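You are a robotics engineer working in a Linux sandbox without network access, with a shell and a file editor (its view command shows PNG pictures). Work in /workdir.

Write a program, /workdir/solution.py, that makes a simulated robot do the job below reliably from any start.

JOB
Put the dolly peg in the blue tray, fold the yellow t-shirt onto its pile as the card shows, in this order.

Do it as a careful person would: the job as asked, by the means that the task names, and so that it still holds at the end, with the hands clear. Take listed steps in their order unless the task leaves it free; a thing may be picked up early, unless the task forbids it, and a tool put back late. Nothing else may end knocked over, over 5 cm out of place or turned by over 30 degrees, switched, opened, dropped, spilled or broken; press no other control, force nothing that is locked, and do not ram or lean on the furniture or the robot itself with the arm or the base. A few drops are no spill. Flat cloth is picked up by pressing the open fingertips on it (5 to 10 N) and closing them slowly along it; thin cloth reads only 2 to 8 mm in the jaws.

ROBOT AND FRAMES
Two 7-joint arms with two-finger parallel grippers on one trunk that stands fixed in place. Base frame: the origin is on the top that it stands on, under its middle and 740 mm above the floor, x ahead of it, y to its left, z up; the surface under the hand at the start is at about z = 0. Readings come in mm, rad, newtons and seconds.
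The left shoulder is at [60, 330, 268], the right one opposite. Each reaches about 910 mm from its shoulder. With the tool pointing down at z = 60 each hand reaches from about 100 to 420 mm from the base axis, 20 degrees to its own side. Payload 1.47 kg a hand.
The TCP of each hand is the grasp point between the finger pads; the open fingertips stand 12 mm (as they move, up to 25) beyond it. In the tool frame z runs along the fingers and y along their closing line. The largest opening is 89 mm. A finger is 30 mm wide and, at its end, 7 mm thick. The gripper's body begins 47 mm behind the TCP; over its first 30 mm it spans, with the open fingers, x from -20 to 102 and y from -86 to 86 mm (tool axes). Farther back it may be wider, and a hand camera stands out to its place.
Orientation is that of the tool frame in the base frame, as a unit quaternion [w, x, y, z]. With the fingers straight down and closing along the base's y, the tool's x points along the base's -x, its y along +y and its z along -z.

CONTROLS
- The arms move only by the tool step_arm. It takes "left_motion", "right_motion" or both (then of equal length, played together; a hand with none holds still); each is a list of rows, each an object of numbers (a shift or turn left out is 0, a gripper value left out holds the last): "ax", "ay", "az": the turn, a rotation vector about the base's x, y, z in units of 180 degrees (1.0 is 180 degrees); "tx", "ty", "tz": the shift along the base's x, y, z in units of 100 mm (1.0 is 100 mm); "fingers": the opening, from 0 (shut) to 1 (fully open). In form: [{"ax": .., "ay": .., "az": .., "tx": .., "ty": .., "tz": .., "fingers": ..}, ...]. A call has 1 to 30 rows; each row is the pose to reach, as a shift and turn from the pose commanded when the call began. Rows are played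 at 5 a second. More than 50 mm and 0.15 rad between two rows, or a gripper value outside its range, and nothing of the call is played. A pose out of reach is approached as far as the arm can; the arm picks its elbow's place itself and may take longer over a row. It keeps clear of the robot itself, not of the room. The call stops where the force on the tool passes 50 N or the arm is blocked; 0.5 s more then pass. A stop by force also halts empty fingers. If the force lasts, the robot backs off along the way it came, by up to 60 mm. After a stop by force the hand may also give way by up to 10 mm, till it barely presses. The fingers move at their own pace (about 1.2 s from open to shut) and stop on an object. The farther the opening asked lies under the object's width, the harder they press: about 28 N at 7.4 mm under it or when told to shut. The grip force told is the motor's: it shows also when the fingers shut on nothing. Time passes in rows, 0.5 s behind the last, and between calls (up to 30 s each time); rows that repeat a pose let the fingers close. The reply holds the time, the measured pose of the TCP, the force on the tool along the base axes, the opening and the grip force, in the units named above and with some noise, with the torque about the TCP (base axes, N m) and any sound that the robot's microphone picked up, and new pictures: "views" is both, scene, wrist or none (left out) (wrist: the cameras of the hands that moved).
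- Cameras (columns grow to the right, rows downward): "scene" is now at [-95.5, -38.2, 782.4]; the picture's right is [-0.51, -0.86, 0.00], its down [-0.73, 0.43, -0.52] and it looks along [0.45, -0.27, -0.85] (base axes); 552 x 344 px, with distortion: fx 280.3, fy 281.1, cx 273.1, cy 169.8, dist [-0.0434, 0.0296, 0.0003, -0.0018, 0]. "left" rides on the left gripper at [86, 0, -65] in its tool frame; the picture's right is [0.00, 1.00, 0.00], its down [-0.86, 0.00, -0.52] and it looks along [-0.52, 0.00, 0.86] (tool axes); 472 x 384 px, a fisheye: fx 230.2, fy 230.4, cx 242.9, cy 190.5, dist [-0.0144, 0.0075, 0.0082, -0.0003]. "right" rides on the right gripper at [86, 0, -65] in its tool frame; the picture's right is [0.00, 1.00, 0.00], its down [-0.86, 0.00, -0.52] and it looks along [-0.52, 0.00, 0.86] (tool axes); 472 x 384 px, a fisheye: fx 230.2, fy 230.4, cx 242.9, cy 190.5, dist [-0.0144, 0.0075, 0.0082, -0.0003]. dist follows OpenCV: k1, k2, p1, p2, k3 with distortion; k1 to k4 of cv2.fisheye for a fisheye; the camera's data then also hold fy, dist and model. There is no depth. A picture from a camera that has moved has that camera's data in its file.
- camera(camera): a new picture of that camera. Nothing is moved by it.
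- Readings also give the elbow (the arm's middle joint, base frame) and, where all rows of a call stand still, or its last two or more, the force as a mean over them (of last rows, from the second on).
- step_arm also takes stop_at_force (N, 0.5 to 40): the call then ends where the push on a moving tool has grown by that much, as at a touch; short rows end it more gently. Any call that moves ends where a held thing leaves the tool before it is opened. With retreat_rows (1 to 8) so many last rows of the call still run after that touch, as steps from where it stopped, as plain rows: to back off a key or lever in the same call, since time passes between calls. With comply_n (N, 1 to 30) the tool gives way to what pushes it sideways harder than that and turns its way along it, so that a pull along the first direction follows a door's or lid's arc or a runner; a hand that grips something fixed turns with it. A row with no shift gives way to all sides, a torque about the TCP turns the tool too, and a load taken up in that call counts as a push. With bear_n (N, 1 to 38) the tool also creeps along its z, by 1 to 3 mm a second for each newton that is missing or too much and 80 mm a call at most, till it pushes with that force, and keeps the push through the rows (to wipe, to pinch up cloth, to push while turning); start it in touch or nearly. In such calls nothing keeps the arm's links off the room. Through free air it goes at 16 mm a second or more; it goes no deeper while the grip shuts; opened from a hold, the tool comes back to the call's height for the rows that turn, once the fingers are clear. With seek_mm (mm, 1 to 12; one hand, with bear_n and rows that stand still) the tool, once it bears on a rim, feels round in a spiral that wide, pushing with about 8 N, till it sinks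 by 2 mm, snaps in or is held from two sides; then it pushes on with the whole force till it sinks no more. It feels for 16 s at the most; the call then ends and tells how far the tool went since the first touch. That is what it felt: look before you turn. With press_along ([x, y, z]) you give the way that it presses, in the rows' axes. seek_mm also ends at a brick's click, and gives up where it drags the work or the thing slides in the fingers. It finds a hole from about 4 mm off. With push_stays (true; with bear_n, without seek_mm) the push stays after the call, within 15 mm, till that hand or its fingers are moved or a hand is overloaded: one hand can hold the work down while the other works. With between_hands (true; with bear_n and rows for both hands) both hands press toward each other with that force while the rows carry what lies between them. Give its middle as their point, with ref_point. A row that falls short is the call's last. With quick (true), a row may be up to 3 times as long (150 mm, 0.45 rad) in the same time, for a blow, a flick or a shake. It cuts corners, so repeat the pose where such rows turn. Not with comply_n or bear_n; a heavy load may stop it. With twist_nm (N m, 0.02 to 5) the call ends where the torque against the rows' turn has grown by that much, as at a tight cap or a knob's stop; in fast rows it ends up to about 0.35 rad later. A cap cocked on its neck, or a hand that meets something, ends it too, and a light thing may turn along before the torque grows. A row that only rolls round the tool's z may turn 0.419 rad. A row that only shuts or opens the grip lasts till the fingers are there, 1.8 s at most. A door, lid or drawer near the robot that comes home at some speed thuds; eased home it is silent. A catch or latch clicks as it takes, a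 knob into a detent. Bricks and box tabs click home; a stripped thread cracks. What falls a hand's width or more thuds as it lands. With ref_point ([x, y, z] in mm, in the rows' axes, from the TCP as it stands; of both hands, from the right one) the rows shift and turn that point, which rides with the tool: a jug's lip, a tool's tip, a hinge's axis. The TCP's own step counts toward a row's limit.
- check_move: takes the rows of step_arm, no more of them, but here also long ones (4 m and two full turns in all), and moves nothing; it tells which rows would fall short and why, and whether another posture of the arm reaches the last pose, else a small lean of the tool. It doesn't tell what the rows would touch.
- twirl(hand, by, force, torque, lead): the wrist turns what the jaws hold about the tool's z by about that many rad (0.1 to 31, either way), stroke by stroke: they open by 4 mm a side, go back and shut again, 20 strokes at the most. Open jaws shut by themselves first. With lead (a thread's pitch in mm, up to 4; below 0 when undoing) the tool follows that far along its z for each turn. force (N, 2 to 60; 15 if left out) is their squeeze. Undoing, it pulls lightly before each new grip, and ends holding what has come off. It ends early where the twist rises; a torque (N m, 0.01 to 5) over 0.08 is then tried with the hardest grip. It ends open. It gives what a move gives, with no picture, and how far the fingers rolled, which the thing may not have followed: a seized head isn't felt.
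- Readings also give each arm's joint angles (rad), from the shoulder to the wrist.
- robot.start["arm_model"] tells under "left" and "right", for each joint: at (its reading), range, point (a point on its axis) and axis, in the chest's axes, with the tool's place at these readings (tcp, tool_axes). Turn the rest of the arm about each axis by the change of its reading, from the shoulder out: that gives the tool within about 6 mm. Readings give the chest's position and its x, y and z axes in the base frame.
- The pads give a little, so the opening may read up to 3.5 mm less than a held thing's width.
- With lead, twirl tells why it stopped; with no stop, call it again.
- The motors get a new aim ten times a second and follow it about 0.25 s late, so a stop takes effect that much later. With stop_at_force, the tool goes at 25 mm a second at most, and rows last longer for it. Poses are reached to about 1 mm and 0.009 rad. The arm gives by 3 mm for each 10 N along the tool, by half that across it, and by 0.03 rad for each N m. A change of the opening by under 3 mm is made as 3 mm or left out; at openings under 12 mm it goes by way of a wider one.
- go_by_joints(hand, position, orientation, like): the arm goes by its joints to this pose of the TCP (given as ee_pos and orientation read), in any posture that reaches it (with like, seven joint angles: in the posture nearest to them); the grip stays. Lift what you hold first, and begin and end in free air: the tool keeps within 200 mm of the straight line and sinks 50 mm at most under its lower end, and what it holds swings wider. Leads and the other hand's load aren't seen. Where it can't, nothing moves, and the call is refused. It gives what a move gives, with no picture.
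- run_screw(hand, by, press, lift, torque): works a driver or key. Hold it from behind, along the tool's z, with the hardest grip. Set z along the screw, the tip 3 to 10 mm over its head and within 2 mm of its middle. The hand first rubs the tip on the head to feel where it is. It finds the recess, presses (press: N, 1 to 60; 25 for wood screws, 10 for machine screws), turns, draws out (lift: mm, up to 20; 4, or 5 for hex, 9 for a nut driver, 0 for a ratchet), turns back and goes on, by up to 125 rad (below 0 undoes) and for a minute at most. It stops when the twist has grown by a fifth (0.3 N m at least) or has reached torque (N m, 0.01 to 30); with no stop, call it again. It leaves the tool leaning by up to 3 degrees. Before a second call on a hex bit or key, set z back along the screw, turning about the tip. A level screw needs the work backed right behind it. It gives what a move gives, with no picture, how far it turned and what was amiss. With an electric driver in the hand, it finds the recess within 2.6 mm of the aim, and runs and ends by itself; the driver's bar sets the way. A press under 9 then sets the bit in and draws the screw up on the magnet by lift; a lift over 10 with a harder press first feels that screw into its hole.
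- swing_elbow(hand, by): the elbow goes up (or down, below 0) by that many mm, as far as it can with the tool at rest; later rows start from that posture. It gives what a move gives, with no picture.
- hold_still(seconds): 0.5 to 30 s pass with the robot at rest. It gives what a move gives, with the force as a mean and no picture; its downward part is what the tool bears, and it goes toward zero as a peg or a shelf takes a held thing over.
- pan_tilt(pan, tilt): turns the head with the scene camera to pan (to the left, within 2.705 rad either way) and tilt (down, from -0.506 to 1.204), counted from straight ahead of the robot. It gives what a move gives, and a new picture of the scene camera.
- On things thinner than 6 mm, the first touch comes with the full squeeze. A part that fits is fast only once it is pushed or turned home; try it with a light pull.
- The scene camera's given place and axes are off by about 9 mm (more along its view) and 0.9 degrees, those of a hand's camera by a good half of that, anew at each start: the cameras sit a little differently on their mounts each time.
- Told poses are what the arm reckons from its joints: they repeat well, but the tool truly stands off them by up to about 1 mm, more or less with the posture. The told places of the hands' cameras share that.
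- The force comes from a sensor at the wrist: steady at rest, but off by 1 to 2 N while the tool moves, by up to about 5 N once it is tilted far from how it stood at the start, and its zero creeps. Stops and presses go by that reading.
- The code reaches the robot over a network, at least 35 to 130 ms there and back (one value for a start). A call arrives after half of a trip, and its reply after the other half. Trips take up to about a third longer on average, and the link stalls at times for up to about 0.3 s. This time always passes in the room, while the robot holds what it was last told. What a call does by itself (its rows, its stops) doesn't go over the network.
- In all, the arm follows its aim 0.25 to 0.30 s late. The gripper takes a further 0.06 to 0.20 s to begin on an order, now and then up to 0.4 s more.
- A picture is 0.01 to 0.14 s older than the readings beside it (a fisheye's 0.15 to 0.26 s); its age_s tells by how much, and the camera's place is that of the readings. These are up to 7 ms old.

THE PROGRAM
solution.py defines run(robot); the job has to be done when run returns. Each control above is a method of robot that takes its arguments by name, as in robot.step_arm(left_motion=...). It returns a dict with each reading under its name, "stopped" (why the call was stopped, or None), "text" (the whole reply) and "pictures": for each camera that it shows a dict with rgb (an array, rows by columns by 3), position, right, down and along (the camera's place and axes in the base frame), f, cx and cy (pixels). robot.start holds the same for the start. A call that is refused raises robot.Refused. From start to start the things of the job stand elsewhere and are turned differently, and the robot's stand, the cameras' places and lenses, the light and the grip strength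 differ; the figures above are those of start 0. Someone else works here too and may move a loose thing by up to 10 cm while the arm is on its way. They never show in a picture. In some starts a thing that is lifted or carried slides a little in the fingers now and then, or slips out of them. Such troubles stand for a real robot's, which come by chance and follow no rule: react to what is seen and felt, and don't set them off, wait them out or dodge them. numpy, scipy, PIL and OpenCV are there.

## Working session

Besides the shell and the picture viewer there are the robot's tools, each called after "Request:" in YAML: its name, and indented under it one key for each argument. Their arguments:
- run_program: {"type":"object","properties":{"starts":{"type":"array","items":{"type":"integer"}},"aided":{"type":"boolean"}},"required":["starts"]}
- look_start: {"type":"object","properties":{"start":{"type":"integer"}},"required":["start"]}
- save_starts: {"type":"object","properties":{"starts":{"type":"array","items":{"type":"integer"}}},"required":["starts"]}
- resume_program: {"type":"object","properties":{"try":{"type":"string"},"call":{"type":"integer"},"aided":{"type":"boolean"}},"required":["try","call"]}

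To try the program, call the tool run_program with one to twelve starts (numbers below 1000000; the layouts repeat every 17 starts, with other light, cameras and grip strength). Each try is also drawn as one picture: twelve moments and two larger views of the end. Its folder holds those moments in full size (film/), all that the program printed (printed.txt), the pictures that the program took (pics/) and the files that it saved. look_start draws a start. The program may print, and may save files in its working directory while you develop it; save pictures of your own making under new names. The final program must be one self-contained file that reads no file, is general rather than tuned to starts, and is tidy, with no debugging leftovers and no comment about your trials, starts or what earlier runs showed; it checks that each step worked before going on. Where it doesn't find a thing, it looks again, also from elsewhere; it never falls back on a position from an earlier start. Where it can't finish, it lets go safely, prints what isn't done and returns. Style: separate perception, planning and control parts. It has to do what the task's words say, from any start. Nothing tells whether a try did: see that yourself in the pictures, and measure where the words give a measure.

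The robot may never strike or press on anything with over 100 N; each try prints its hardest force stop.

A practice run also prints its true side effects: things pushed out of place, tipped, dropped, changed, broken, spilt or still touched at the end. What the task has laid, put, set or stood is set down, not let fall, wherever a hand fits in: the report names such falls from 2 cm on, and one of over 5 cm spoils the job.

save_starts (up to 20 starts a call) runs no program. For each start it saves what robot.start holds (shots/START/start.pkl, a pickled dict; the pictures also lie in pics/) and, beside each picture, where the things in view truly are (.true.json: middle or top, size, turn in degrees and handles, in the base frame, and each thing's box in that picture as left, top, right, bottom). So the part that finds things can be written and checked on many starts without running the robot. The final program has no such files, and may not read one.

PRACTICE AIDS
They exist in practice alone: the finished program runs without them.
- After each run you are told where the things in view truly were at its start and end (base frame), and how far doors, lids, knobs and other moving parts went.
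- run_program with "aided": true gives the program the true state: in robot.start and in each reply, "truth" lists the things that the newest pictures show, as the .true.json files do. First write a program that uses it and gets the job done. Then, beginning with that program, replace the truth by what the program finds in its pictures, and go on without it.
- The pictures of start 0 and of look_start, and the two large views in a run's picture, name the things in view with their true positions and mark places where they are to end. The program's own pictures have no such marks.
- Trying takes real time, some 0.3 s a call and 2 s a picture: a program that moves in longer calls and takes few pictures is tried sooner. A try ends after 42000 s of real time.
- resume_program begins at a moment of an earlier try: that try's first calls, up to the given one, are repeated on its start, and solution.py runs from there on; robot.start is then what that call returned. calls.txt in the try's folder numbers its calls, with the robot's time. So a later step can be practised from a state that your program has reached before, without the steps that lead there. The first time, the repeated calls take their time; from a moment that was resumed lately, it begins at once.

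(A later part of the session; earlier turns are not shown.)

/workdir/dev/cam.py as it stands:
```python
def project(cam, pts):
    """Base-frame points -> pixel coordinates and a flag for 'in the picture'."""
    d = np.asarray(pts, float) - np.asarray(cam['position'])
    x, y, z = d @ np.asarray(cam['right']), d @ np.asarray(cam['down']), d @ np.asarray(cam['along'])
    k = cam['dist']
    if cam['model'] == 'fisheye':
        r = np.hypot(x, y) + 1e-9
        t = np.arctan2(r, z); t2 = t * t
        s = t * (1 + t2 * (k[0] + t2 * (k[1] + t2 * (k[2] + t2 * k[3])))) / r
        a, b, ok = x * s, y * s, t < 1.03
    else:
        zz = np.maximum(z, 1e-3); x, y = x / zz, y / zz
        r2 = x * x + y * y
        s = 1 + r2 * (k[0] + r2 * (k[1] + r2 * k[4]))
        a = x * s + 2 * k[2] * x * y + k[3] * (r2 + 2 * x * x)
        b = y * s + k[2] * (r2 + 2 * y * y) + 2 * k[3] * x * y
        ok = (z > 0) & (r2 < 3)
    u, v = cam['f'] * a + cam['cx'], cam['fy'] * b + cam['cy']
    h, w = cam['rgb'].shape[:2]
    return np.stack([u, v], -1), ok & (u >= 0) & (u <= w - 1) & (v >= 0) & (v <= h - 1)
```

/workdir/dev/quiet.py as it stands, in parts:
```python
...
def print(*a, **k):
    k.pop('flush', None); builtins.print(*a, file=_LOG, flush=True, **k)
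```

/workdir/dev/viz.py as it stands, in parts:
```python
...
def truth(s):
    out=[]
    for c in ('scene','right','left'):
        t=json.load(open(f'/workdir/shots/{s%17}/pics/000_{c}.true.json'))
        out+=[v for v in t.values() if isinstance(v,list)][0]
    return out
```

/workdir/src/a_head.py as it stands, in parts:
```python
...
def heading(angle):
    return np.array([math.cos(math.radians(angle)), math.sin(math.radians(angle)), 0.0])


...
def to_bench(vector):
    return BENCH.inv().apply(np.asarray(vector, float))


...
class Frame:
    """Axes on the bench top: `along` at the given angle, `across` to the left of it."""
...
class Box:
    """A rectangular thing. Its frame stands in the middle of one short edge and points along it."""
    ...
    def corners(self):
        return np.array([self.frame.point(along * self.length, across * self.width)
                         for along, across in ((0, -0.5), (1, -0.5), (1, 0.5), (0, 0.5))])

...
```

View /workdir/dev/m1.png

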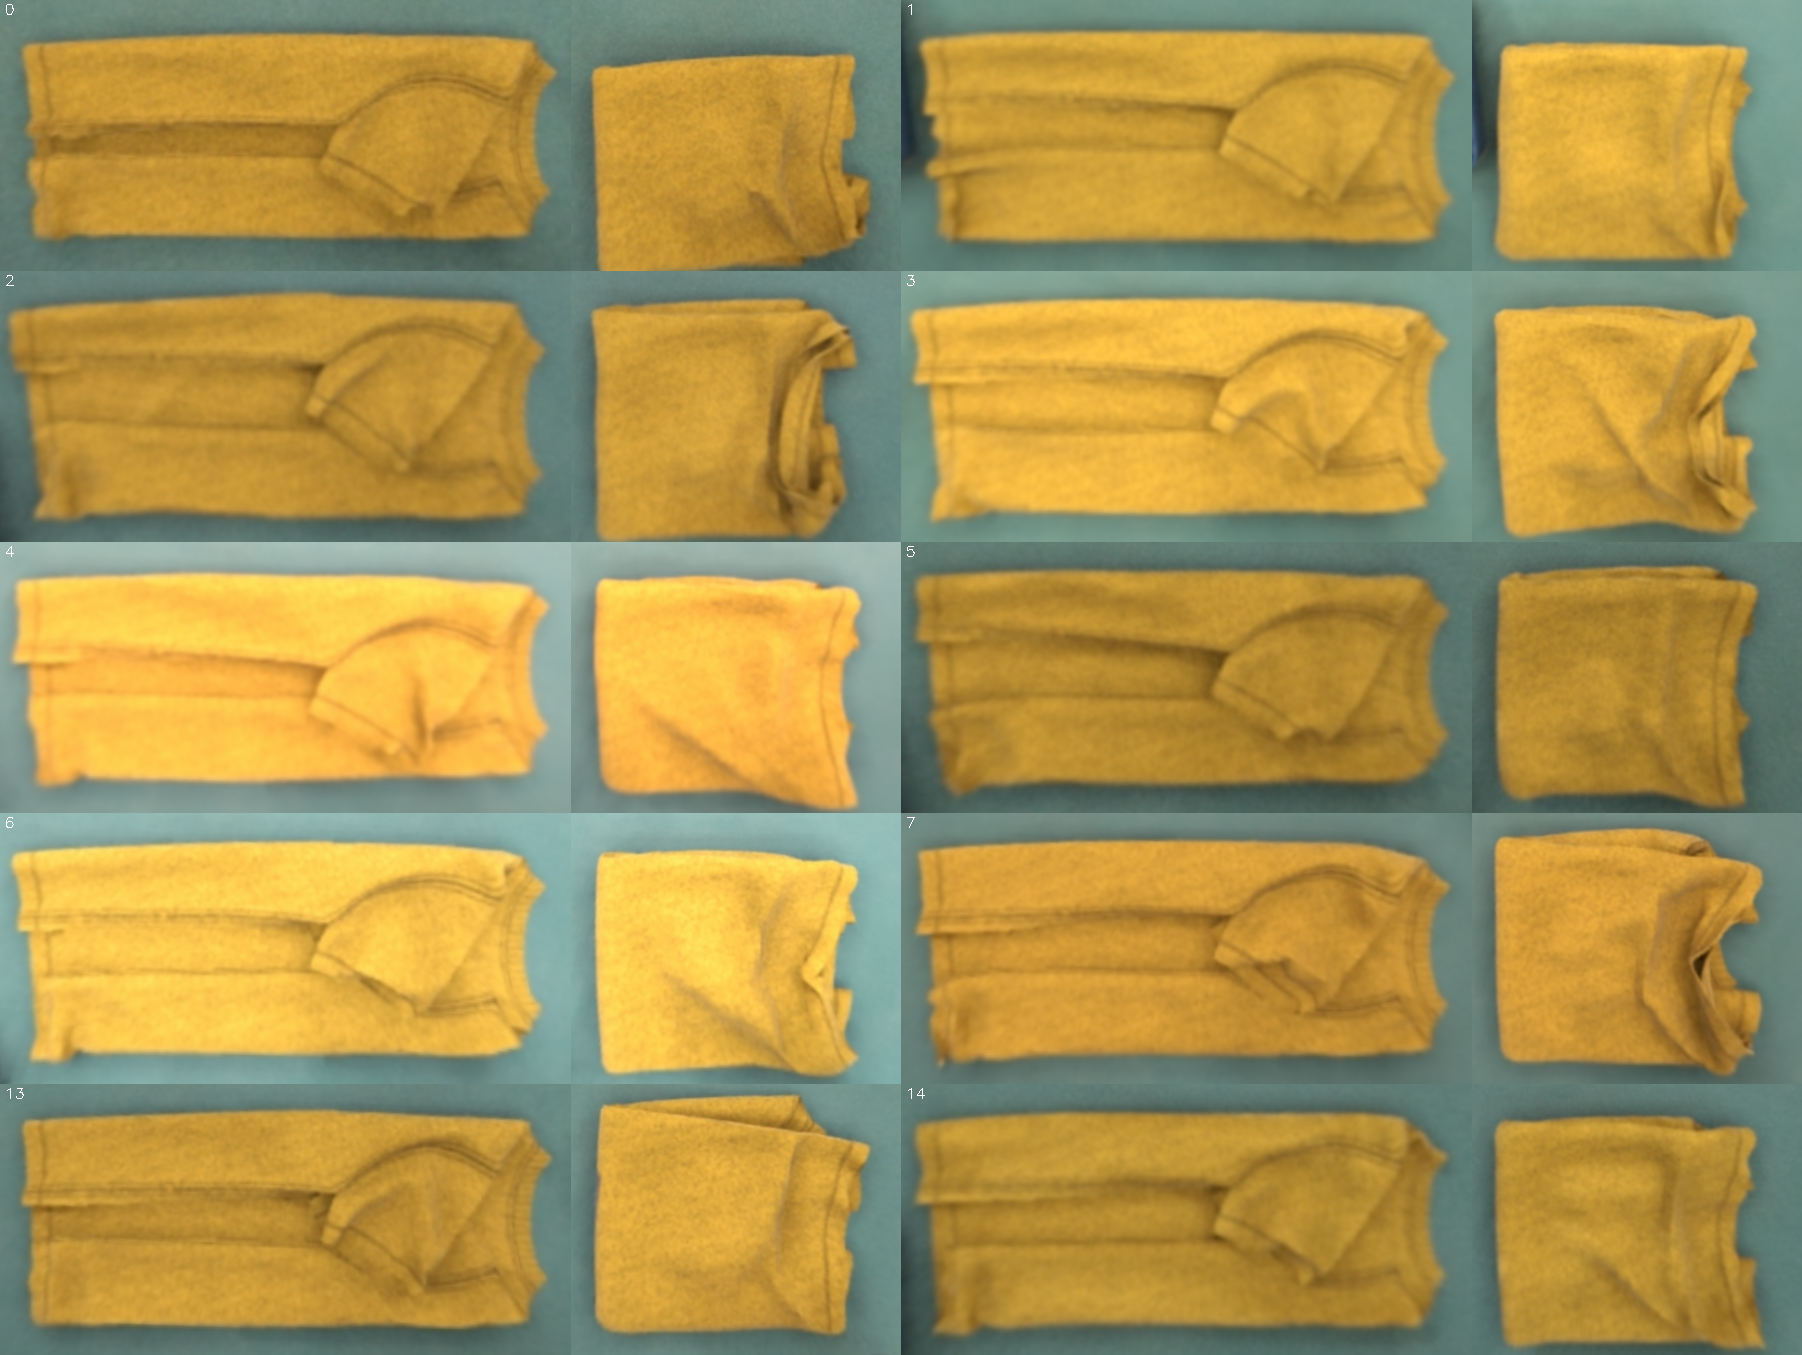

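```bash
cd /workdir; cat src/a_head.py; cat dev/dbg.py dev/e8.py dev/mk.sh dev/rv.py dev/pv.py dev/strip.py dev/fin.py dev/sm.py dev/mj.py dev/mv.py; ls shots | head -50; ls shots/0 shots/0/pics; cat shots/0/pics/000_scene.true.json | head -80
```

```text
"""Put the dolly peg in the blue tray, then fold the yellow t-shirt onto its pile.

All places are in the bench frame (mm): x runs along the bench from the tray toward the pile,
y toward the bench's free edge, z up from its top. Angles are in degrees about z.
"""
import math
from contextlib import suppress
from dataclasses import dataclass, replace

import cv2
import numpy as np
from scipy.interpolate import CubicHermiteSpline
from scipy.ndimage import gaussian_filter1d
from scipy.optimize import least_squares
from scipy.spatial import cKDTree
from scipy.spatial.transform import Rotation

BENCH = Rotation.from_euler('z', -45, degrees=True)   # turns bench axes into base axes
UP = np.array([0.0, 0.0, 1.0])
HANDS = ('left', 'right')


class Trouble(Exception):
    """A step could not be done."""


class NotSeen(Trouble):
    """A thing could not be made out in a picture."""


class Stopped(Trouble):
    """The robot ended a move early."""


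def heading(angle):
    return np.array([math.cos(math.radians(angle)), math.sin(math.radians(angle)), 0.0])


def bearing(vector):
    return math.degrees(math.atan2(vector[1], vector[0]))


def nearest_turn(angle, near, period=360):
    """The angle, plus whole periods, that is closest to `near`."""
    return near + (angle - near + period / 2) % period - period / 2


def to_bench(vector):
    return BENCH.inv().apply(np.asarray(vector, float))


def tool_frame(reading, hand):
    """Place and rotation of a hand's TCP in the bench frame."""
    w, x, y, z = reading[hand + '_orientation']
    return to_bench(reading[hand + '_ee_pos']), BENCH.inv() * Rotation.from_quat([x, y, z, w])


@dataclass(frozen=True)
class Frame:
    """Axes on the bench top: `along` at the given angle, `across` to the left of it."""
    origin: np.ndarray
    angle: float

    @property
    def along(self):
        return heading(self.angle)

    @property
    def across(self):
        return heading(self.angle + 90)

    def point(self, along, across=0.0, z=0.0):
        return self.origin * [1, 1, 0] + along * self.along + across * self.across + z * UP

    def local(self, points):
        """(along, across) coordinates of bench points."""
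        offset = np.asarray(points)[..., :2] - self.origin[:2]
        return np.stack([offset @ self.along[:2], offset @ self.across[:2]], -1)


@dataclass(frozen=True)
class Box:
    """A rectangular thing. Its frame stands in the middle of one short edge and points along it."""
    frame: Frame
    length: float
    width: float
    top: float = 0.0

    @property
    def middle(self):
        return self.frame.point(self.length / 2)

    @property
    def corners(self):
        return np.array([self.frame.point(along * self.length, across * self.width)
                         for along, across in ((0, -0.5), (1, -0.5), (1, 0.5), (0, 0.5))])

    def distance(self, points):
        """How far bench points lie outside the rectangle (below 0: inside)."""
        excess = np.abs(self.frame.local(points) - [self.length / 2, 0]) - [self.length / 2, self.width / 2]
        return np.linalg.norm(np.maximum(excess, 0), axis=-1) + np.minimum(excess.max(-1), 0)


@dataclass(frozen=True)
class Shirt:
    """The spread shirt. Its frame stands in the middle of the hem and points to the collar."""
    frame: Frame
    length: float
    width: float
    shoulder: float      # how far from the hem the shoulder lies, at the line where the side is folded


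@dataclass(frozen=True)
class HalfFolded:
    """The shirt with one side folded in. Its frame stands at the hem end of that fold and runs along it."""
    frame: Frame
    hem_corner: np.ndarray
    sleeve_tip: np.ndarray


# ---------------------------------------------------------------- development aids
import builtins, pickle, time, functools, traceback
np.set_printoptions(precision=1, suppress=True, linewidth=200)
_LOG = open('log.txt', 'w'); _T0 = time.time(); _N = [0, 0]
def log(*a):
    builtins.print(*a, file=_LOG, flush=True)
_KNOWN = ('time', 'left_', 'right_', 'chest', 'head pan', 'left joints', 'right joints', 'truth')
def fmt(x):
    if isinstance(x, Frame): return 'F(%.0f,%.0f a%.1f)' % (*x.origin[:2], x.angle)
    if isinstance(x, Box): return 'Box(%s mid %s L%.0f W%.0f top%.0f)' % (fmt(x.frame), x.middle[:2].round(), x.length, x.width, x.top)
    if isinstance(x, HalfFolded): return 'Half(%s corner %s tip %s)' % (fmt(x.frame), x.frame.local(x.hem_corner).round(), x.frame.local(x.sleeve_tip).round())
    if isinstance(x, tuple): return ' '.join(map(fmt, x))
    if hasattr(x, 'frame'): return '%s %s' % (fmt(x.frame), {k: round(float(v)) for k, v in vars(x).items() if np.isscalar(v)})
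    return str(x)
def note(rig, tag):
    r = rig.reading; _N[1] += 1
    log(tag, '#%d t=%.1f real=%.0f' % (_N[1], r['time'], time.time() - _T0), ' | '.join('%s %s F%s w%.1f q7=%.2f eY%.0f' % (h[0], rig.tip(h).round().astype(int), np.round(r[h + '_force']).astype(int), r[h + '_width'], r[h + '_joint angles'][6], to_bench(r[h + '_elbow'])[1]) for h in HANDS))
    for line in r['text'].split('\n'):
        if line.strip() and not line.startswith(_KNOWN): log('     >', line[:300])
_call0 = Rig._call
def _call1(self, control, **a):
    try:
        _call0(self, control, **a)
    finally:
        if 'seconds' in a: _N[1] += 1
        else: note(self, '  ' + ('bear' if 'bear_n' in a else 'jump' if 'like' in a else 'step'))
Rig._call = _call1
def save(rig, cam, name, mount=None):
    r = rig.robot.camera(camera=cam); _N[0] += 1; _N[1] += 1
    f = '%02d_%s' % (_N[0], name)
    pickle.dump(dict(r['pictures'][cam], mount=mount, truth=r.get('truth'), reading={k: v for k, v in r.items() if k not in ('pictures', 'truth')}), open(f + '.pkl', 'wb'))
    log('    pic', f, '#%d' % _N[1])
    for t in r.get('truth') or []:
        if t['name'] == 'yellow t-shirt' and _STAGE[0] not in ('calibrate', 'stow_peg'):
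            log('      truth', to_bench(t['own_corners'] + [t['neck']]).round().astype(int).tolist(), 'top', t['top_z'])
    return r['pictures'][cam]
_STAGE = ['']; _JOB = []
def _photo(self, hand='right'):
    self._call(self.robot.hold_still, seconds=0.5)
    return save(self, hand, _STAGE[0], _JOB[0].mount)
Rig.photograph = _photo
def _traced(name):
    f = globals()[name]
    def g(*a, **k):
        try: out = f(*a, **k)
        except Exception as e:
            log('   ', name, 'FAILED', repr(e)); raise
        log('   ', name, '->', fmt(out * [1, 1, 1, 57, 57, 57] if name == 'fit_mount' else out)); return out
    globals()[name] = g
for _n in [n for n in globals() if n.startswith('find_')] + ['fit_mount', 'height_of', 'plan_workspace']: _traced(_n)
def _staged(name):
    f = getattr(Job, name)
    def g(self, *a, **k):
        _JOB[:] = [self]; _STAGE[0] = name; log('==', name, *map(fmt, a)); return f(self, *a, **k)
    setattr(Job, name, g)
for _n in ('calibrate', 'stow_peg', 'turn_over', 'fold_side', 'fold_hem', 'flip', 'stack'): _staged(_n)
_take0 = Job.take
def _take1(self, stroke):
    _take0(self, stroke); log('    HELD', _STAGE[0], {h: self.rig.width(h) for h in stroke.grips})
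Job.take = _take1
_move0 = Rig.move
WATCH = {}
def _move1(self, paths, *a, **k):
    _move0(self, paths, *a, **k)
    for cam in WATCH.get(_STAGE[0], ()): save(self, cam, _STAGE[0] + '_' + cam, _JOB[0].mount)
Rig.move = _move1
WATCH.update(flip=['right', 'left'], stack=['right'])
S_ = dict(mode='side', reach=780, fg=30, fi=36, fp=35, fh=255, fz=32)
VAR = {0: dict(), 1: dict(gc=35, gt=18, fg=46, fi=26), 3: dict(gc=80, gt=50, fg=34, fb=6, reach=705), 4: dict(gg=26, gb=8, fg=50, fb=4, reach=705), 5: dict(gg=44, gb=4, fi=36, bl=10),
       6: dict(fz=18, fs=18, gs=18, fe=8, fg=36, fp=20),
       2: dict(S_), 13: dict(S_, fh=240, fg=38, fp=50, gc=45), 14: dict(S_, fg=24, fi=44, gg=28), 7: dict(S_, fh=280, fp=15, fi=30, gg=40)}
_run0 = run
def run(robot):
    v = VAR.get(start_id(robot), {}); log('variant', start_id(robot), v)
    for k, x in v.items(): setattr(P, k, x)
    try: _run0(robot)
    except Exception: log(traceback.format_exc()); raise
#!/bin/bash
cd /workdir/dev; cat ../src/a_head.py ../src/b_percept.py ../src/c_plan.py ../src/d_control.py ../src/e_job.py "$@" > ../solution.py
from pv import *
def pics(run,s,pat): return sorted(glob.glob(f'/workdir/runs/{run:03d}_start{s}/*{pat}.pkl'))
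def P_(f):
    c=load(f); return Picture(c,c['mount'] if c['mount'] is not None else Z)
def grid(im,X,Y,step=50):
    o=im.copy()
    for x in range(-500,1500,step): cv2.line(o,(x-X[0],0),(x-X[0],o.shape[0]),(255,255,255),1)
    for y in range(-500,1500,step): cv2.line(o,(0,Y[1]-1-y),(o.shape[1],Y[1]-1-y),(255,255,255),1)
    return cv2.addWeighted(im,.88,o,.12,0)
def top(f,z=4,X=(230,800),Y=(-50,400),**k): return grid(show(P_(f),z,X,Y,**k),X,Y)
def raw(f): return load(f)['rgb'][:,:,::-1].copy()
def inframe(f,frame,z,A=(-40,270),C=(-140,140),res=.5,boxes=()):
    """view in a frame: columns = along, rows = -across"""
    a,c=np.meshgrid(np.arange(*A,res),np.arange(C[1],C[0],-res))
    pts=frame.origin[:2]+a[...,None]*frame.along[:2]+c[...,None]*frame.across[:2]
    im=P_(f).colours(pts,z).clip(0,255).astype('u1')[:,:,::-1].copy()
    for b,col in boxes:
        l=frame.local(b.corners); cv2.polylines(im,[np.rint(np.c_[(l[:,0]-A[0])/res,(C[1]-l[:,1])/res]).astype('i4')],True,col,1)
    return im
from viz import *
import mock
G=mock.source('a_head.py','b_percept.py'); globals().update({k:v for k,v in G.items() if not k.startswith('__')})
Z=np.zeros(6)
def B(b): return b if isinstance(b,str) else '%s a%.1f L%.0f W%.0f'%(b.middle[:2].round(),b.frame.angle%360,b.length,b.width)
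def tryit(f):
    try: return f()
    except Trouble as e: return str(e)
def show(pic,z,X=(-50,1200),Y=(-250,450),masks=None,polys=(),pts=()):
    grid=np.stack(np.meshgrid(*map(np.arange,MAP_SIZE)),-1)+MAP_ORIGIN
    im=pic.colours(grid,z).clip(0,255).astype('u1')[:,:,::-1].copy()
    for m,c in masks or []:
        cv2.drawContours(im,cv2.findContours(m.astype('u1'),cv2.RETR_LIST,cv2.CHAIN_APPROX_NONE)[0],-1,c,1)
    for p in polys: cv2.polylines(im,[np.rint(np.asarray(p)[:,:2]-MAP_ORIGIN).astype('i4')],True,(255,0,255),1)
    for p in pts: cv2.circle(im,tuple(int(v) for v in np.rint(np.asarray(p)[:2]-MAP_ORIGIN)),4,(0,0,255),1)
    return im[Y[0]+250:Y[1]+250,X[0]+50:X[1]+50][::-1].copy()
from rv import *
import re
run=int(sys.argv[1]);ims=[];lab=[]
def logged(L,st):
    m=re.search(r'Box\(F\((\d+),(-?\d+) a([-\d.]+)\) mid \[.*?\] L(\d+) W(\d+)',L[L.index('== '+st):].split('find_folded ->')[1]);return Box(Frame(np.array([float(m[1]),float(m[2]),0]),float(m[3])),float(m[4]),float(m[5]))
def pts(f,fr):
    t=[t for t in load(f)['truth'] if t['name']=='yellow t-shirt'][0]
    return str(fr.local(to_bench(t['own_corners']+[t['neck']])).round().astype(int).tolist()).replace(' ','')+' top%.0f'%t['top_z']
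for s in map(int,sys.argv[2:]):
    L=open(f'/workdir/runs/{run:03d}_start{s}/log.txt').read()
    b=logged(L,'fold_hem');f=pics(run,s,'_fold_hem')[0];g=pics(run,s,'_flip')[0];p=logged(L,'flip')
    o=b.frame.local(p.frame.origin)[0];fr=Frame(b.frame.point(o),b.frame.angle)
    print(s,'strip L%.0f W%.0f'%(b.length,b.width),pts(f,b.frame),'| packet L%.0f W%.0f da%.0f'%(p.length,p.width,p.frame.angle-b.frame.angle),pts(g,fr))
    ims.append(np.hstack([inframe(f,b.frame,6,A=(-25,460),C=(-115,115),res=.85),inframe(g,fr,16,A=(-20,260),C=(-115,115),res=.85)]));lab.append(str(s))
mont(ims,'m1.png',2,1,lab)
"""end states in the frame of the true top shirt of the pile"""
from rv import *
import re
def pile_boxes(run,s):
    out={}
    for f in sorted(glob.glob(f'/workdir/runs/{run:03d}_start{s}/*.pkl')):
        for t in load(f).get('truth') or []:
            if 'folded' in t['name']:
                a=t['yaw']+135;c=to_bench(t['centre']);out.setdefault(c[2]>20,[]).append(Box(Frame(c*[1,1,0]-114.5*heading(a),a),229,189,42))
    return out
def final(run,s,k=-1,z=55,res=.8):
    pb=pile_boxes(run,s);b=pb[True][-1]
    f=pics(run,s,'_stack')[k]
    t=[t for t in load(f)['truth'] if t['name']=='yellow t-shirt'][0]
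    print(s,'pile moved',b.frame.local(pb[True][0].middle).round()-[114.5,0],round(b.frame.angle-pb[True][0].frame.angle),'pts',b.frame.local(to_bench(t['own_corners']+[t['neck']])).round().astype(int).tolist(),'top',t['top_z'],'mid',b.frame.local(to_bench(t['centre'])).round())
    return inframe(f,b.frame,z,A=(-40,270),C=(-140,140),res=res,boxes=[(b,(255,255,255)),(pb[False][-1],(255,100,0))])
if __name__=='__main__':
    run=int(sys.argv[1]);ss=list(map(int,sys.argv[2:]))
    mont([final(run,s) for s in ss],'m1.png',min(5,len(ss)),1,list(map(str,ss)))
"""one-line summaries of a run"""
import sys,re,glob
r=int(sys.argv[1])
for d in sorted(glob.glob(f'/workdir/runs/{r:03d}_start*'),key=lambda d:int(d.split('start')[-1])):
    try: L=open(d+'/log.txt').read().split('\n')
    except: continue
    print(d.split('_')[-1],L[0][8:] if L[0].startswith('variant') else '')
    out=[];prev=0;mx=0
    for i,l in enumerate(L):
        m=re.search(r'real=(\d+)',l)
        if m: mx=max(mx,int(m[1])-prev);prev=int(m[1])
        if l.startswith('== ') and l.split()[1] in('turn_over','fold_side','fold_hem','flip','stack'): out.append('|'+l.split()[1][-4:])
        if l.startswith('  bear') and not L[i+1].startswith('  bear'):
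            w=re.findall(r' w([\d.]+)',l); out.append('p'+'/'.join(x for x in w if float(x)<13))
        if 'HELD' in l: out.append('H'+'/'.join(re.findall(r': ([\d.]+)',l)))
        if re.match(r'\s+find_(half_)?folded',l): out.append(re.sub(r' mid \[.*?\]| top\d+|Box|Half|F','',l.split('->')[-1].strip()))
        if 'FAILED' in l: out.append(l.strip()[:70])
    tops=re.findall(r'top ([\d.]+)\n','\n'.join(L)+'\n')
    print('   ',' '.join(out),'top',tops[-1:] ,'real',prev,'max',mx)
"""whole job on the kinematic mock, with stubbed perception"""
import sys,json,pickle,mock,numpy as np
from viz import truth
PILES={1:(925,106,256),4:(922,201,271),5:(931,156,287),10:(965,109,236),14:(963,144,260),16:(966,174,268)}
def trial(n,var={},stub=None):
    G=mock.source('a_head.py','b_percept.py','c_plan.py','d_control.py','e_job.py')
    for k,x in var.items(): setattr(G['P'],k,x)
    Box,Frame,heading,tb=G['Box'],G['Frame'],G['heading'],G['to_bench']
    def box(c,a,L,W,top): return Box(Frame(np.array([c[0],c[1],0.])-L/2*heading(a),a),L,W,top)
    tr={t['name']:t for t in truth(n)[::-1]}
    p=[t for t in truth(n) if 'folded' in t['name'] and t['centre'][2]>20]
    pl=(*tb(p[0]['centre'])[:2],p[0]['yaw']+135) if p else PILES[n]
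    pile=box(pl,pl[2],218,179,42); tray=box(tb(tr['blue tray']['centre']),tr['blue tray']['yaw']+135,150,100,30)
    peg=[box(tb(tr['dolly peg']['centre']),tr['dolly peg']['yaw']+45,100,16,16)]
    cx=450 if n in(0,7,8,12,13) else 500
    m=mock.Mock(G,n); m.camera=lambda camera: dict(m.read(),pictures={camera:None})
    G.update(Picture=lambda *a:None,TopView=lambda *a:None,spread_outline=lambda v:None,centre_of=lambda o:np.array([cx,85.,0]),fit_mount=lambda p:np.zeros(6),
      find_tray=lambda p:tray,find_peg=lambda p,z=8:peg[0] if z!=12 else box(tray.middle,tray.frame.angle,100,16,20),find_printed=lambda *a:(pile,pile.middle),height_of=lambda *a:42,
      find_shirt=lambda p,h:G['Shirt'](Frame(np.array([cx,315.,0]),-90),447,332,423),
      find_half_folded=lambda p,e,pl:G['HalfFolded'](Frame(e.frame.point(0,-90),e.frame.angle),e.frame.point(0,166),e.frame.point(346,253)),
      find_folded=lambda p,e,pl:e)
    J=G['Job']; J.holds_peg=lambda s:True
    if stub: stub(G,m)
    for nm in('calibrate','stow_peg','find_pile','turn_over','fold_side','fold_hem','flip','stack'):
        def wrap(f,nm=nm):
            def g(s,*a):
                old=m.tag;m.tag=nm;r=f(s,*a);m.tag=old;return r
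            return g
        setattr(J,nm,wrap(getattr(J,nm)))
    G['run'](m); return m
if __name__=='__main__':
    ms=[(n,trial(n)) for n in map(int,sys.argv[1:])]
    for tag in ms[0][1].stats:
        print('%-10s'%tag,' '.join('%s=%.0f(%d)'%(k,*min((m.stats[tag][k],n) for n,m in ms if tag in m.stats)) for k in ms[0][1].stats[tag]))
import mj,numpy as np,sys
src=open(sys.argv[1]).read(); exec(src[src.index('\n')+1:src.index('_run0')])
for n,v in VAR.items():
    m=mj.trial(n,v)
    print(n,*['%s: '%t+' '.join('%s=%.0f'%x for x in m.stats[t].items() if x[0] in('gap','col','card','llim','rlim','llean','rlean','err'))+'\n  ' for t in sys.argv[2:]],end='\r')
0
1
10
11
12
13
14
15
16
2
3
4
5
6
7
8
9
shots/0:
pics
start.pkl

shots/0/pics:
000_left.json
000_left.png
000_left.true.json
000_right.json
000_right.png
000_right.true.json
000_scene.json
000_scene.png
000_scene.true.json
{"time_s": 0.0, "things": [{"name": "dolly peg", "centre": [642.0, -356.0, 8.0], "size": [100.0, 16.0, 16.0], "yaw": -111.0, "tilt": 0, "foot_top_z": [0.0, 16.0], "box": [236, 98, 262, 105]}, {"name": "dolly tray", "top": [206.0, 18.0, 4.0], "size": [94.0, 144.0], "yaw": 109.0}, {"name": "yellow t-shirt", "centre": [377.0, -259.0, 2.0], "corners": [[424.0, 22.0, 2.0], [118.0, -162.0, 3.0], [475.0, -519.0, 3.0], [659.0, -213.0, 2.0]], "top_z": 8.0, "own_corners": [[659.0, -213.0, 2.0], [424.0, 22.0, 2.0], [118.0, -162.0, 3.0], [475.0, -519.0, 3.0]], "lies_open": 1.0, "neck": [234.0, -402.0, 2.0], "box": [176, 114, 323, 244]}, {"name": "folding card", "centre": [363.0, -704.0, 133.0], "size": [420.0, 193.0, 265.0], "yaw": 128.0, "tilt": 0, "foot_top_z": [0.0, 265.0], "box": [369, 32, 407, 141]}, {"name": "blue tray", "centre": [206.0, 18.0, 15.0], "size": [100.0, 150.0, 30.0], "yaw": 109.0, "tilt":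 0, "foot_top_z": [0.0, 30.0], "box": [172, 218, 234, 279]}, {"name": "folded yellow t-shirt", "centre": [725.0, -537.0, 31.0], "size": [189.0, 229.0, 21.0], "yaw": 108.0, "tilt": 0, "foot_top_z": [21.0, 42.0], "box": [246, 49, 308, 92]}, {"name": "folded yellow t-shirt", "centre": [733.0, -542.0, 10.0], "size": [189.0, 229.0, 21.0], "yaw": 106.0, "tilt": 0, "foot_top_z": [-2.0, 22.0], "box": [247, 70, 308, 95]}]}
```

View /workdir/start0/pics/000_scene.png

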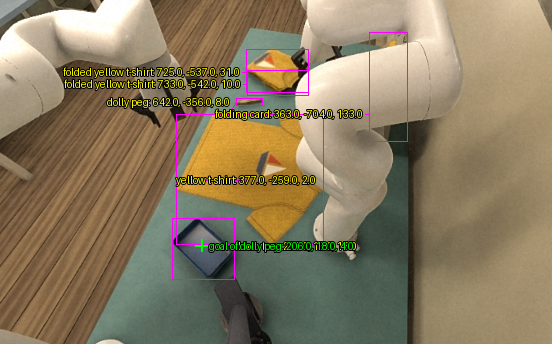

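```bash
cd /workdir/dev; cat viz.py mock.py; cat > map.py <<'E'
from pv import *
from viz import truth
im=np.full((800,1500,3),255,'u1')
def px(p): return np.rint(np.c_[np.asarray(p)[...,0]+300,400-np.asarray(p)[...,1]]).astype('i4')
for x in range(-300,1200,100): cv2.line(im,(x+300,0),(x+300,800),(230,230,230)); cv2.putText(im,str(x),(x+300,795),0,.4,(0,0,0))
for y in range(-400,400,100): cv2.line(im,(0,400-y),(1500,400-y),(230,230,230)); cv2.putText(im,str(y),(0,400-y),0,.4,(0,0,0))
for n in range(17):
    for t in truth(n):
        if 'size' in t and 'centre' in t:
            c=to_bench(t['centre']);a=t['yaw']+45;s=t['size']
            b=Box(Frame(c*[1,1,0]-s[0]/2*heading(a),a),s[0],s[1])
            col={'blue tray':(255,0,0),'folding card':(0,0,0),'dolly peg':(0,0,255)}.get(t['name'],(0,180,220))
            cv2.polylines(im,[px(b.corners)],True,col,1); cv2.putText(im,str(n),tuple(map(int,px(c[None])[0])),0,.45,col)
            if t['name']=='blue tray': print(n,c.round(),round(a),b.corners[:,:2].min(0).round(),b.corners[:,:2].max(0).round())
for c,r in(((276,-191),65),((-191,276),65),((-191,276),805),((276,-191),300)): cv2.circle(im,tuple(map(int,px(np.array([c]))[0])),r,(0,150,0))
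cv2.line(im,(0,50),(1500,50),(0,0,0))
cv2.imwrite('m1.png',im)
E
python3 map.py
```

```text
import glob,json,os,sys
exec(open('/workdir/dev/base.py').read()); exec(open('/workdir/dev/kin.py').read()); exec(open('/workdir/dev/cam.py').read())
from mont import mont
np.set_printoptions(precision=2,suppress=True,linewidth=200)
S=math.sqrt(.5)
def xy(u,v): return np.array([(u+v)*S,(u-v)*S])
def uv(p): p=np.asarray(p); return np.array([(p[...,0]+p[...,1])*S,(p[...,0]-p[...,1])*S]).T
def load(f):
    if f.endswith('.pkl'): return pickle.load(open(f,'rb'))
    c=json.load(open(f[:-4]+'.json')); c['rgb']=cv2.imread(f)[:,:,::-1].copy(); return c
def ortho(cam,z=3,U=(-400,420),V=(50,1150),res=1.0,grid=True):
    # image: columns = v, rows = -u
    vs=np.arange(V[0],V[1],res); us=np.arange(U[1],U[0],-res)
    vv,uu=np.meshgrid(vs,us)
    P=np.stack([(uu+vv)*S,(uu-vv)*S,np.full_like(uu,z)],-1)
    px,ok=project(cam,P)
    im=cv2.remap(cam['rgb'][:,:,::-1].copy(),px[...,0].astype('f4'),px[...,1].astype('f4'),cv2.INTER_CUBIC); im[~ok]=0
    if grid:
        o=im.copy()
        for v in range(-500,1500,50):
            x=int(round((v-V[0])/res)); cv2.line(o,(x,0),(x,o.shape[0]),(255,255,255) if v%100==0 else (160,160,160),1)
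        for u in range(-500,1500,50):
            y=int(round((U[1]-u)/res)); cv2.line(o,(0,y),(o.shape[1],y),(255,255,255) if u%100==0 else (160,160,160),1)
        im=cv2.addWeighted(im,.75,o,.25,0)
        for v in range(-500,1500,100): cv2.putText(im,str(v),(int((v-V[0])/res)+2,im.shape[0]-4),0,.4,(255,255,255),1)
        for u in range(-500,1500,100): cv2.putText(im,str(u),(2,int((U[1]-u)/res)-2),0,.4,(255,255,255),1)
    return im
def truth(s):
    out=[]
    for c in ('scene','right','left'):
        t=json.load(open(f'/workdir/shots/{s%17}/pics/000_{c}.true.json'))
        out+=[v for v in t.values() if isinstance(v,list)][0]
    return out
"""kinematic stand-in for the robot"""
import numpy as np, math, pickle
from scipy.spatial.transform import Rotation
def seg_dist(a,b,c,d):
    t=np.linspace(0,1,12)[:,None];P=a+(b-a)*t;Q=c+(d-c)*t
    return np.linalg.norm(P[:,None]-Q[None],axis=2).min()
class Mock:
    class Refused(Exception): pass
    def __init__(s,G,n,verbose=True):
        s.G=G;s.start=pickle.load(open(f'/workdir/shots/{n}/start.pkl','rb'));s.v=verbose
        s.A={h:G['Arm'](s.start,h) for h in('left','right')}
        s.q={h:np.array(s.start[h+'_joint angles']) for h in s.A};s.t=0;s.w={h:88.8 for h in s.A};s.tag='';s.stats={};s.trace=[]
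    def read(s):
        B=s.G['BENCH'];r=dict(stopped=None,text='',time=s.t,pictures={})
        for h,A in s.A.items():
            p,R,P,_=A.forward(s.q[h]);x=(B*R).as_quat()
            r[h+'_ee_pos']=B.apply(p);r[h+'_orientation']=[x[3],*x[:3]];r[h+'_joint angles']=s.q[h].copy();r[h+'_width']=s.w[h];r[h+'_force']=[0,0,0];r[h+'_elbow']=B.apply(P[3])
        return r
    def ik(s,h,p,R,q):
        A=s.A[h];q=q.copy()
        for k in range(12):
            p0,R0,P,Ax=A.forward(q);e=np.r_[(p-p0)/300,(R*R0.inv()).as_rotvec()]
            if np.abs(e).max()<3e-4:break
            J=np.vstack([np.cross(Ax,p0-P).T/300,Ax.T]);dq=J.T@np.linalg.solve(J@J.T+1e-4*np.eye(6),e)
            q=np.clip(q+dq/max(1,np.abs(dq).max()/.2),*A.limits.T)
        return q,np.abs(e).max()*300
    def body(s,h):
        p,R,P,Ax=s.A[h].forward(s.q[h]);x,y,z=R.as_matrix().T
        w5=P[4]+Ax[4]*((P[5]-P[4])@Ax[4])
        el=P[3]-Ax[3]*((P[3]-s.A[h].shoulder)@Ax[3])
        return dict(fore=(el,w5,50),wrist=(w5,p-247*z,50),hand=(p-247*z,p-70*z,45),cam=(p+80*x-65*z,p+80*x-90*z,28),jaw=(p-55*z+45*y,p-55*z-45*y,20),up=(s.A[h].shoulder,el,55))
    def note(s,err):
        b={h:s.body(h) for h in s.A};o={}
        o['gap']=min(seg_dist(u[0],u[1],v[0],v[1])-u[2]-v[2] for u in b['left'].values() for v in b['right'].values())
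        o['elbY']=b['right']['fore'][0][1]
        o['col']=min(seg_dist(b[h][k][0],b[h][k][1],s.A[g].shoulder*[1,1,0],s.A[g].shoulder)-b[h][k][2]-65 for h in b for g in b for k in('hand','cam','jaw'))
        card=1e3
        for k,(a,c,r) in b['right'].items():
            for t in np.linspace(0,1,6):
                p=a+(c-a)*t;zc=np.clip(p[2],0,265);Xc=max(p[0],480);foot=np.interp(Xc,[480,646,716,1100],[-140,-100,-87,-114])
                card=min(card,np.linalg.norm([p[0]-Xc,max(0,p[1]-(foot-96*zc/265))*.94,p[2]-zc])-r)
        o['card']=card
        for h in s.A:
            m=np.minimum(s.q[h]-s.A[h].limits[:,0],s.A[h].limits[:,1]-s.q[h]);o[h[0]+'lim']=100*m.min()
            o[h[0]+'lean']=-math.degrees(math.acos(min(1,-s.A[h].forward(s.q[h])[1].apply([0,0,1.])[2])))
        o['err']=-err
        d=s.stats.setdefault(s.tag,{})
        for k,v in o.items(): d[k]=min(d.get(k,1e9),v)
        d['t']=s.t
        s.trace.append((s.tag,s.t,{h:(s.A[h].forward(s.q[h])[0].round(),s.q[h].round(2)) for h in s.A},o))
    def step_arm(s,**a):
        B=s.G['BENCH'];hs=[h for h in s.A if h+'_motion' in a];f={h:s.A[h].forward(s.q[h])[:2] for h in hs};last={h:(np.zeros(3),Rotation.identity()) for h in hs}
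        for i in range(len(a[hs[0]+'_motion'])):
            err=0
            for h in hs:
                r=a[h+'_motion'][i];d=B.inv().apply([r['tx'],r['ty'],r['tz']])*100;R=Rotation.from_rotvec(B.inv().apply([r['ax'],r['ay'],r['az']])*math.pi)
                assert np.linalg.norm(d-last[h][0])<=50 and (R*last[h][1].inv()).magnitude()<=.15
                last[h]=(d,R);s.q[h],e=s.ik(h,f[h][0]+d,R*f[h][1],s.q[h]);err=max(err,e)
                if 'fingers' in r: assert 0<=r['fingers']<=1; s.w[h]=max(5,r['fingers']*89)
            s.t+=.2;s.note(err)
        s.t+=.6;return s.read()
    def go_by_joints(s,hand,position,orientation,like):
        B=s.G['BENCH'];R=B.inv()*Rotation.from_quat([*orientation[1:],orientation[0]])
        q,e=s.ik(hand,B.inv().apply(position),R,np.array(like));q0=s.q[hand]
        for t in np.linspace(0,1,8)[1:]: s.q[hand]=q0+(q-q0)*t;s.note(e)
        s.t+=2.5;return s.read()
    def hold_still(s,seconds): s.t+=seconds;return s.read()
    def camera(s,camera): return s.read()
    def report(s):
        for k,d in s.stats.items(): print('%-10s'%k,' '.join('%s=%.0f'%x for x in d.items()))
    def dump(s,tag,every=3,hands=('right',)):
        for t in [t for t in s.trace if t[0]==tag][::every]:
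            print('%.1f'%t[1],*[(' '.join('%4.0f'%v for v in t[2][h][0])+' |'+' '.join('%5.2f'%v for v in t[2][h][1])) for h in hands],'gap %.0f elb %.0f card %.0f err %.0f'%(t[3]['gap'],t[3]['elbY'],t[3]['card'],t[3]['err']))
def source(*files):
    G={'__name__':'sol'}
    import sys,types
    m=types.ModuleType('sol');sys.modules['sol']=m
    for f in files: exec(compile(open('/workdir/src/'+f).read(),f,'exec'),m.__dict__)
    return m.__dict__
0 [133. 158.  15.] 154 [55. 69.] [211. 248.]
0 [133. 158.  15.] 154 [55. 69.] [211. 248.]
0 [133. 158.  15.] 154 [55. 69.] [211. 248.]
1 [267. 225.  15.] 175 [211. 146.] [324. 304.]
1 [267. 225.  15.] 175 [211. 146.] [324. 304.]
1 [267. 225.  15.] 175 [211. 146.] [324. 304.]
2 [200.  98.  15.] 175 [144.  19.] [256. 177.]
2 [200.  98.  15.] 175 [144.  19.] [256. 177.]
2 [200.  98.  15.] 175 [144.  19.] [256. 177.]
3 [190. 230.  15.] 187 [131. 149.] [249. 310.]
3 [190. 230.  15.] 187 [131. 149.] [249. 310.]
3 [190. 230.  15.] 187 [131. 149.] [249. 310.]
4 [170. 130.  15.] 186 [112.  50.] [227. 210.]
4 [170. 130.  15.] 186 [112.  50.] [227. 210.]
4 [170. 130.  15.] 186 [112.  50.] [227. 210.]
5 [192.  98.  15.] 178 [140.  21.] [245. 174.]
5 [192.  98.  15.] 178 [140.  21.] [245. 174.]
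5 [192.  98.  15.] 178 [140.  21.] [245. 174.]
6 [169. 117.  15.] 212 [87. 27.] [251. 207.]
6 [169. 117.  15.] 212 [87. 27.] [251. 207.]
6 [169. 117.  15.] 212 [87. 27.] [251. 207.]
7 [146. 230.  15.] 198 [ 76. 143.] [217. 317.]
7 [146. 230.  15.] 198 [ 76. 143.] [217. 317.]
7 [146. 230.  15.] 198 [ 76. 143.] [217. 317.]
8 [170. 164.  15.] 216 [85. 74.] [254. 254.]
8 [170. 164.  15.] 216 [85. 74.] [254. 254.]
8 [170. 164.  15.] 216 [85. 74.] [254. 254.]
9 [163. 117.  15.] 206 [86. 27.] [241. 206.]
9 [163. 117.  15.] 206 [86. 27.] [241. 206.]
9 [163. 117.  15.] 206 [86. 27.] [241. 206.]
10 [209. 133.  15.] 185 [153.  54.] [266. 212.]
10 [209. 133.  15.] 185 [153.  54.] [266. 212.]
10 [209. 133.  15.] 185 [153.  54.] [266. 212.]
11 [166.  90.  15.] 171 [105.   8.] [227. 172.]
11 [166.  90.  15.] 171 [105.   8.] [227. 172.]
11 [166.  90.  15.] 171 [105.   8.] [227. 172.]
12 [145. 162.  15.] 158 [71. 74.] [219. 250.]
12 [145. 162.  15.] 158 [71. 74.] [219. 250.]
12 [145. 162.  15.] 158 [71. 74.] [219. 250.]
13 [150. 184.  15.] 162 [79. 97.] [221. 271.]
13 [150. 184.  15.] 162 [79. 97.] [221. 271.]
13 [150. 184.  15.] 162 [79. 97.] [221. 271.]
14 [195. 119.  15.] 168 [131.  35.] [260. 203.]
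14 [195. 119.  15.] 168 [131.  35.] [260. 203.]
14 [195. 119.  15.] 168 [131.  35.] [260. 203.]
15 [167. 133.  15.] 195 [99. 48.] [235. 218.]
15 [167. 133.  15.] 195 [99. 48.] [235. 218.]
15 [167. 133.  15.] 195 [99. 48.] [235. 218.]
16 [180. 103.  15.] 173 [122.  22.] [239. 183.]
16 [180. 103.  15.] 173 [122.  22.] [239. 183.]
16 [180. 103.  15.] 173 [122.  22.] [239. 183.]
```

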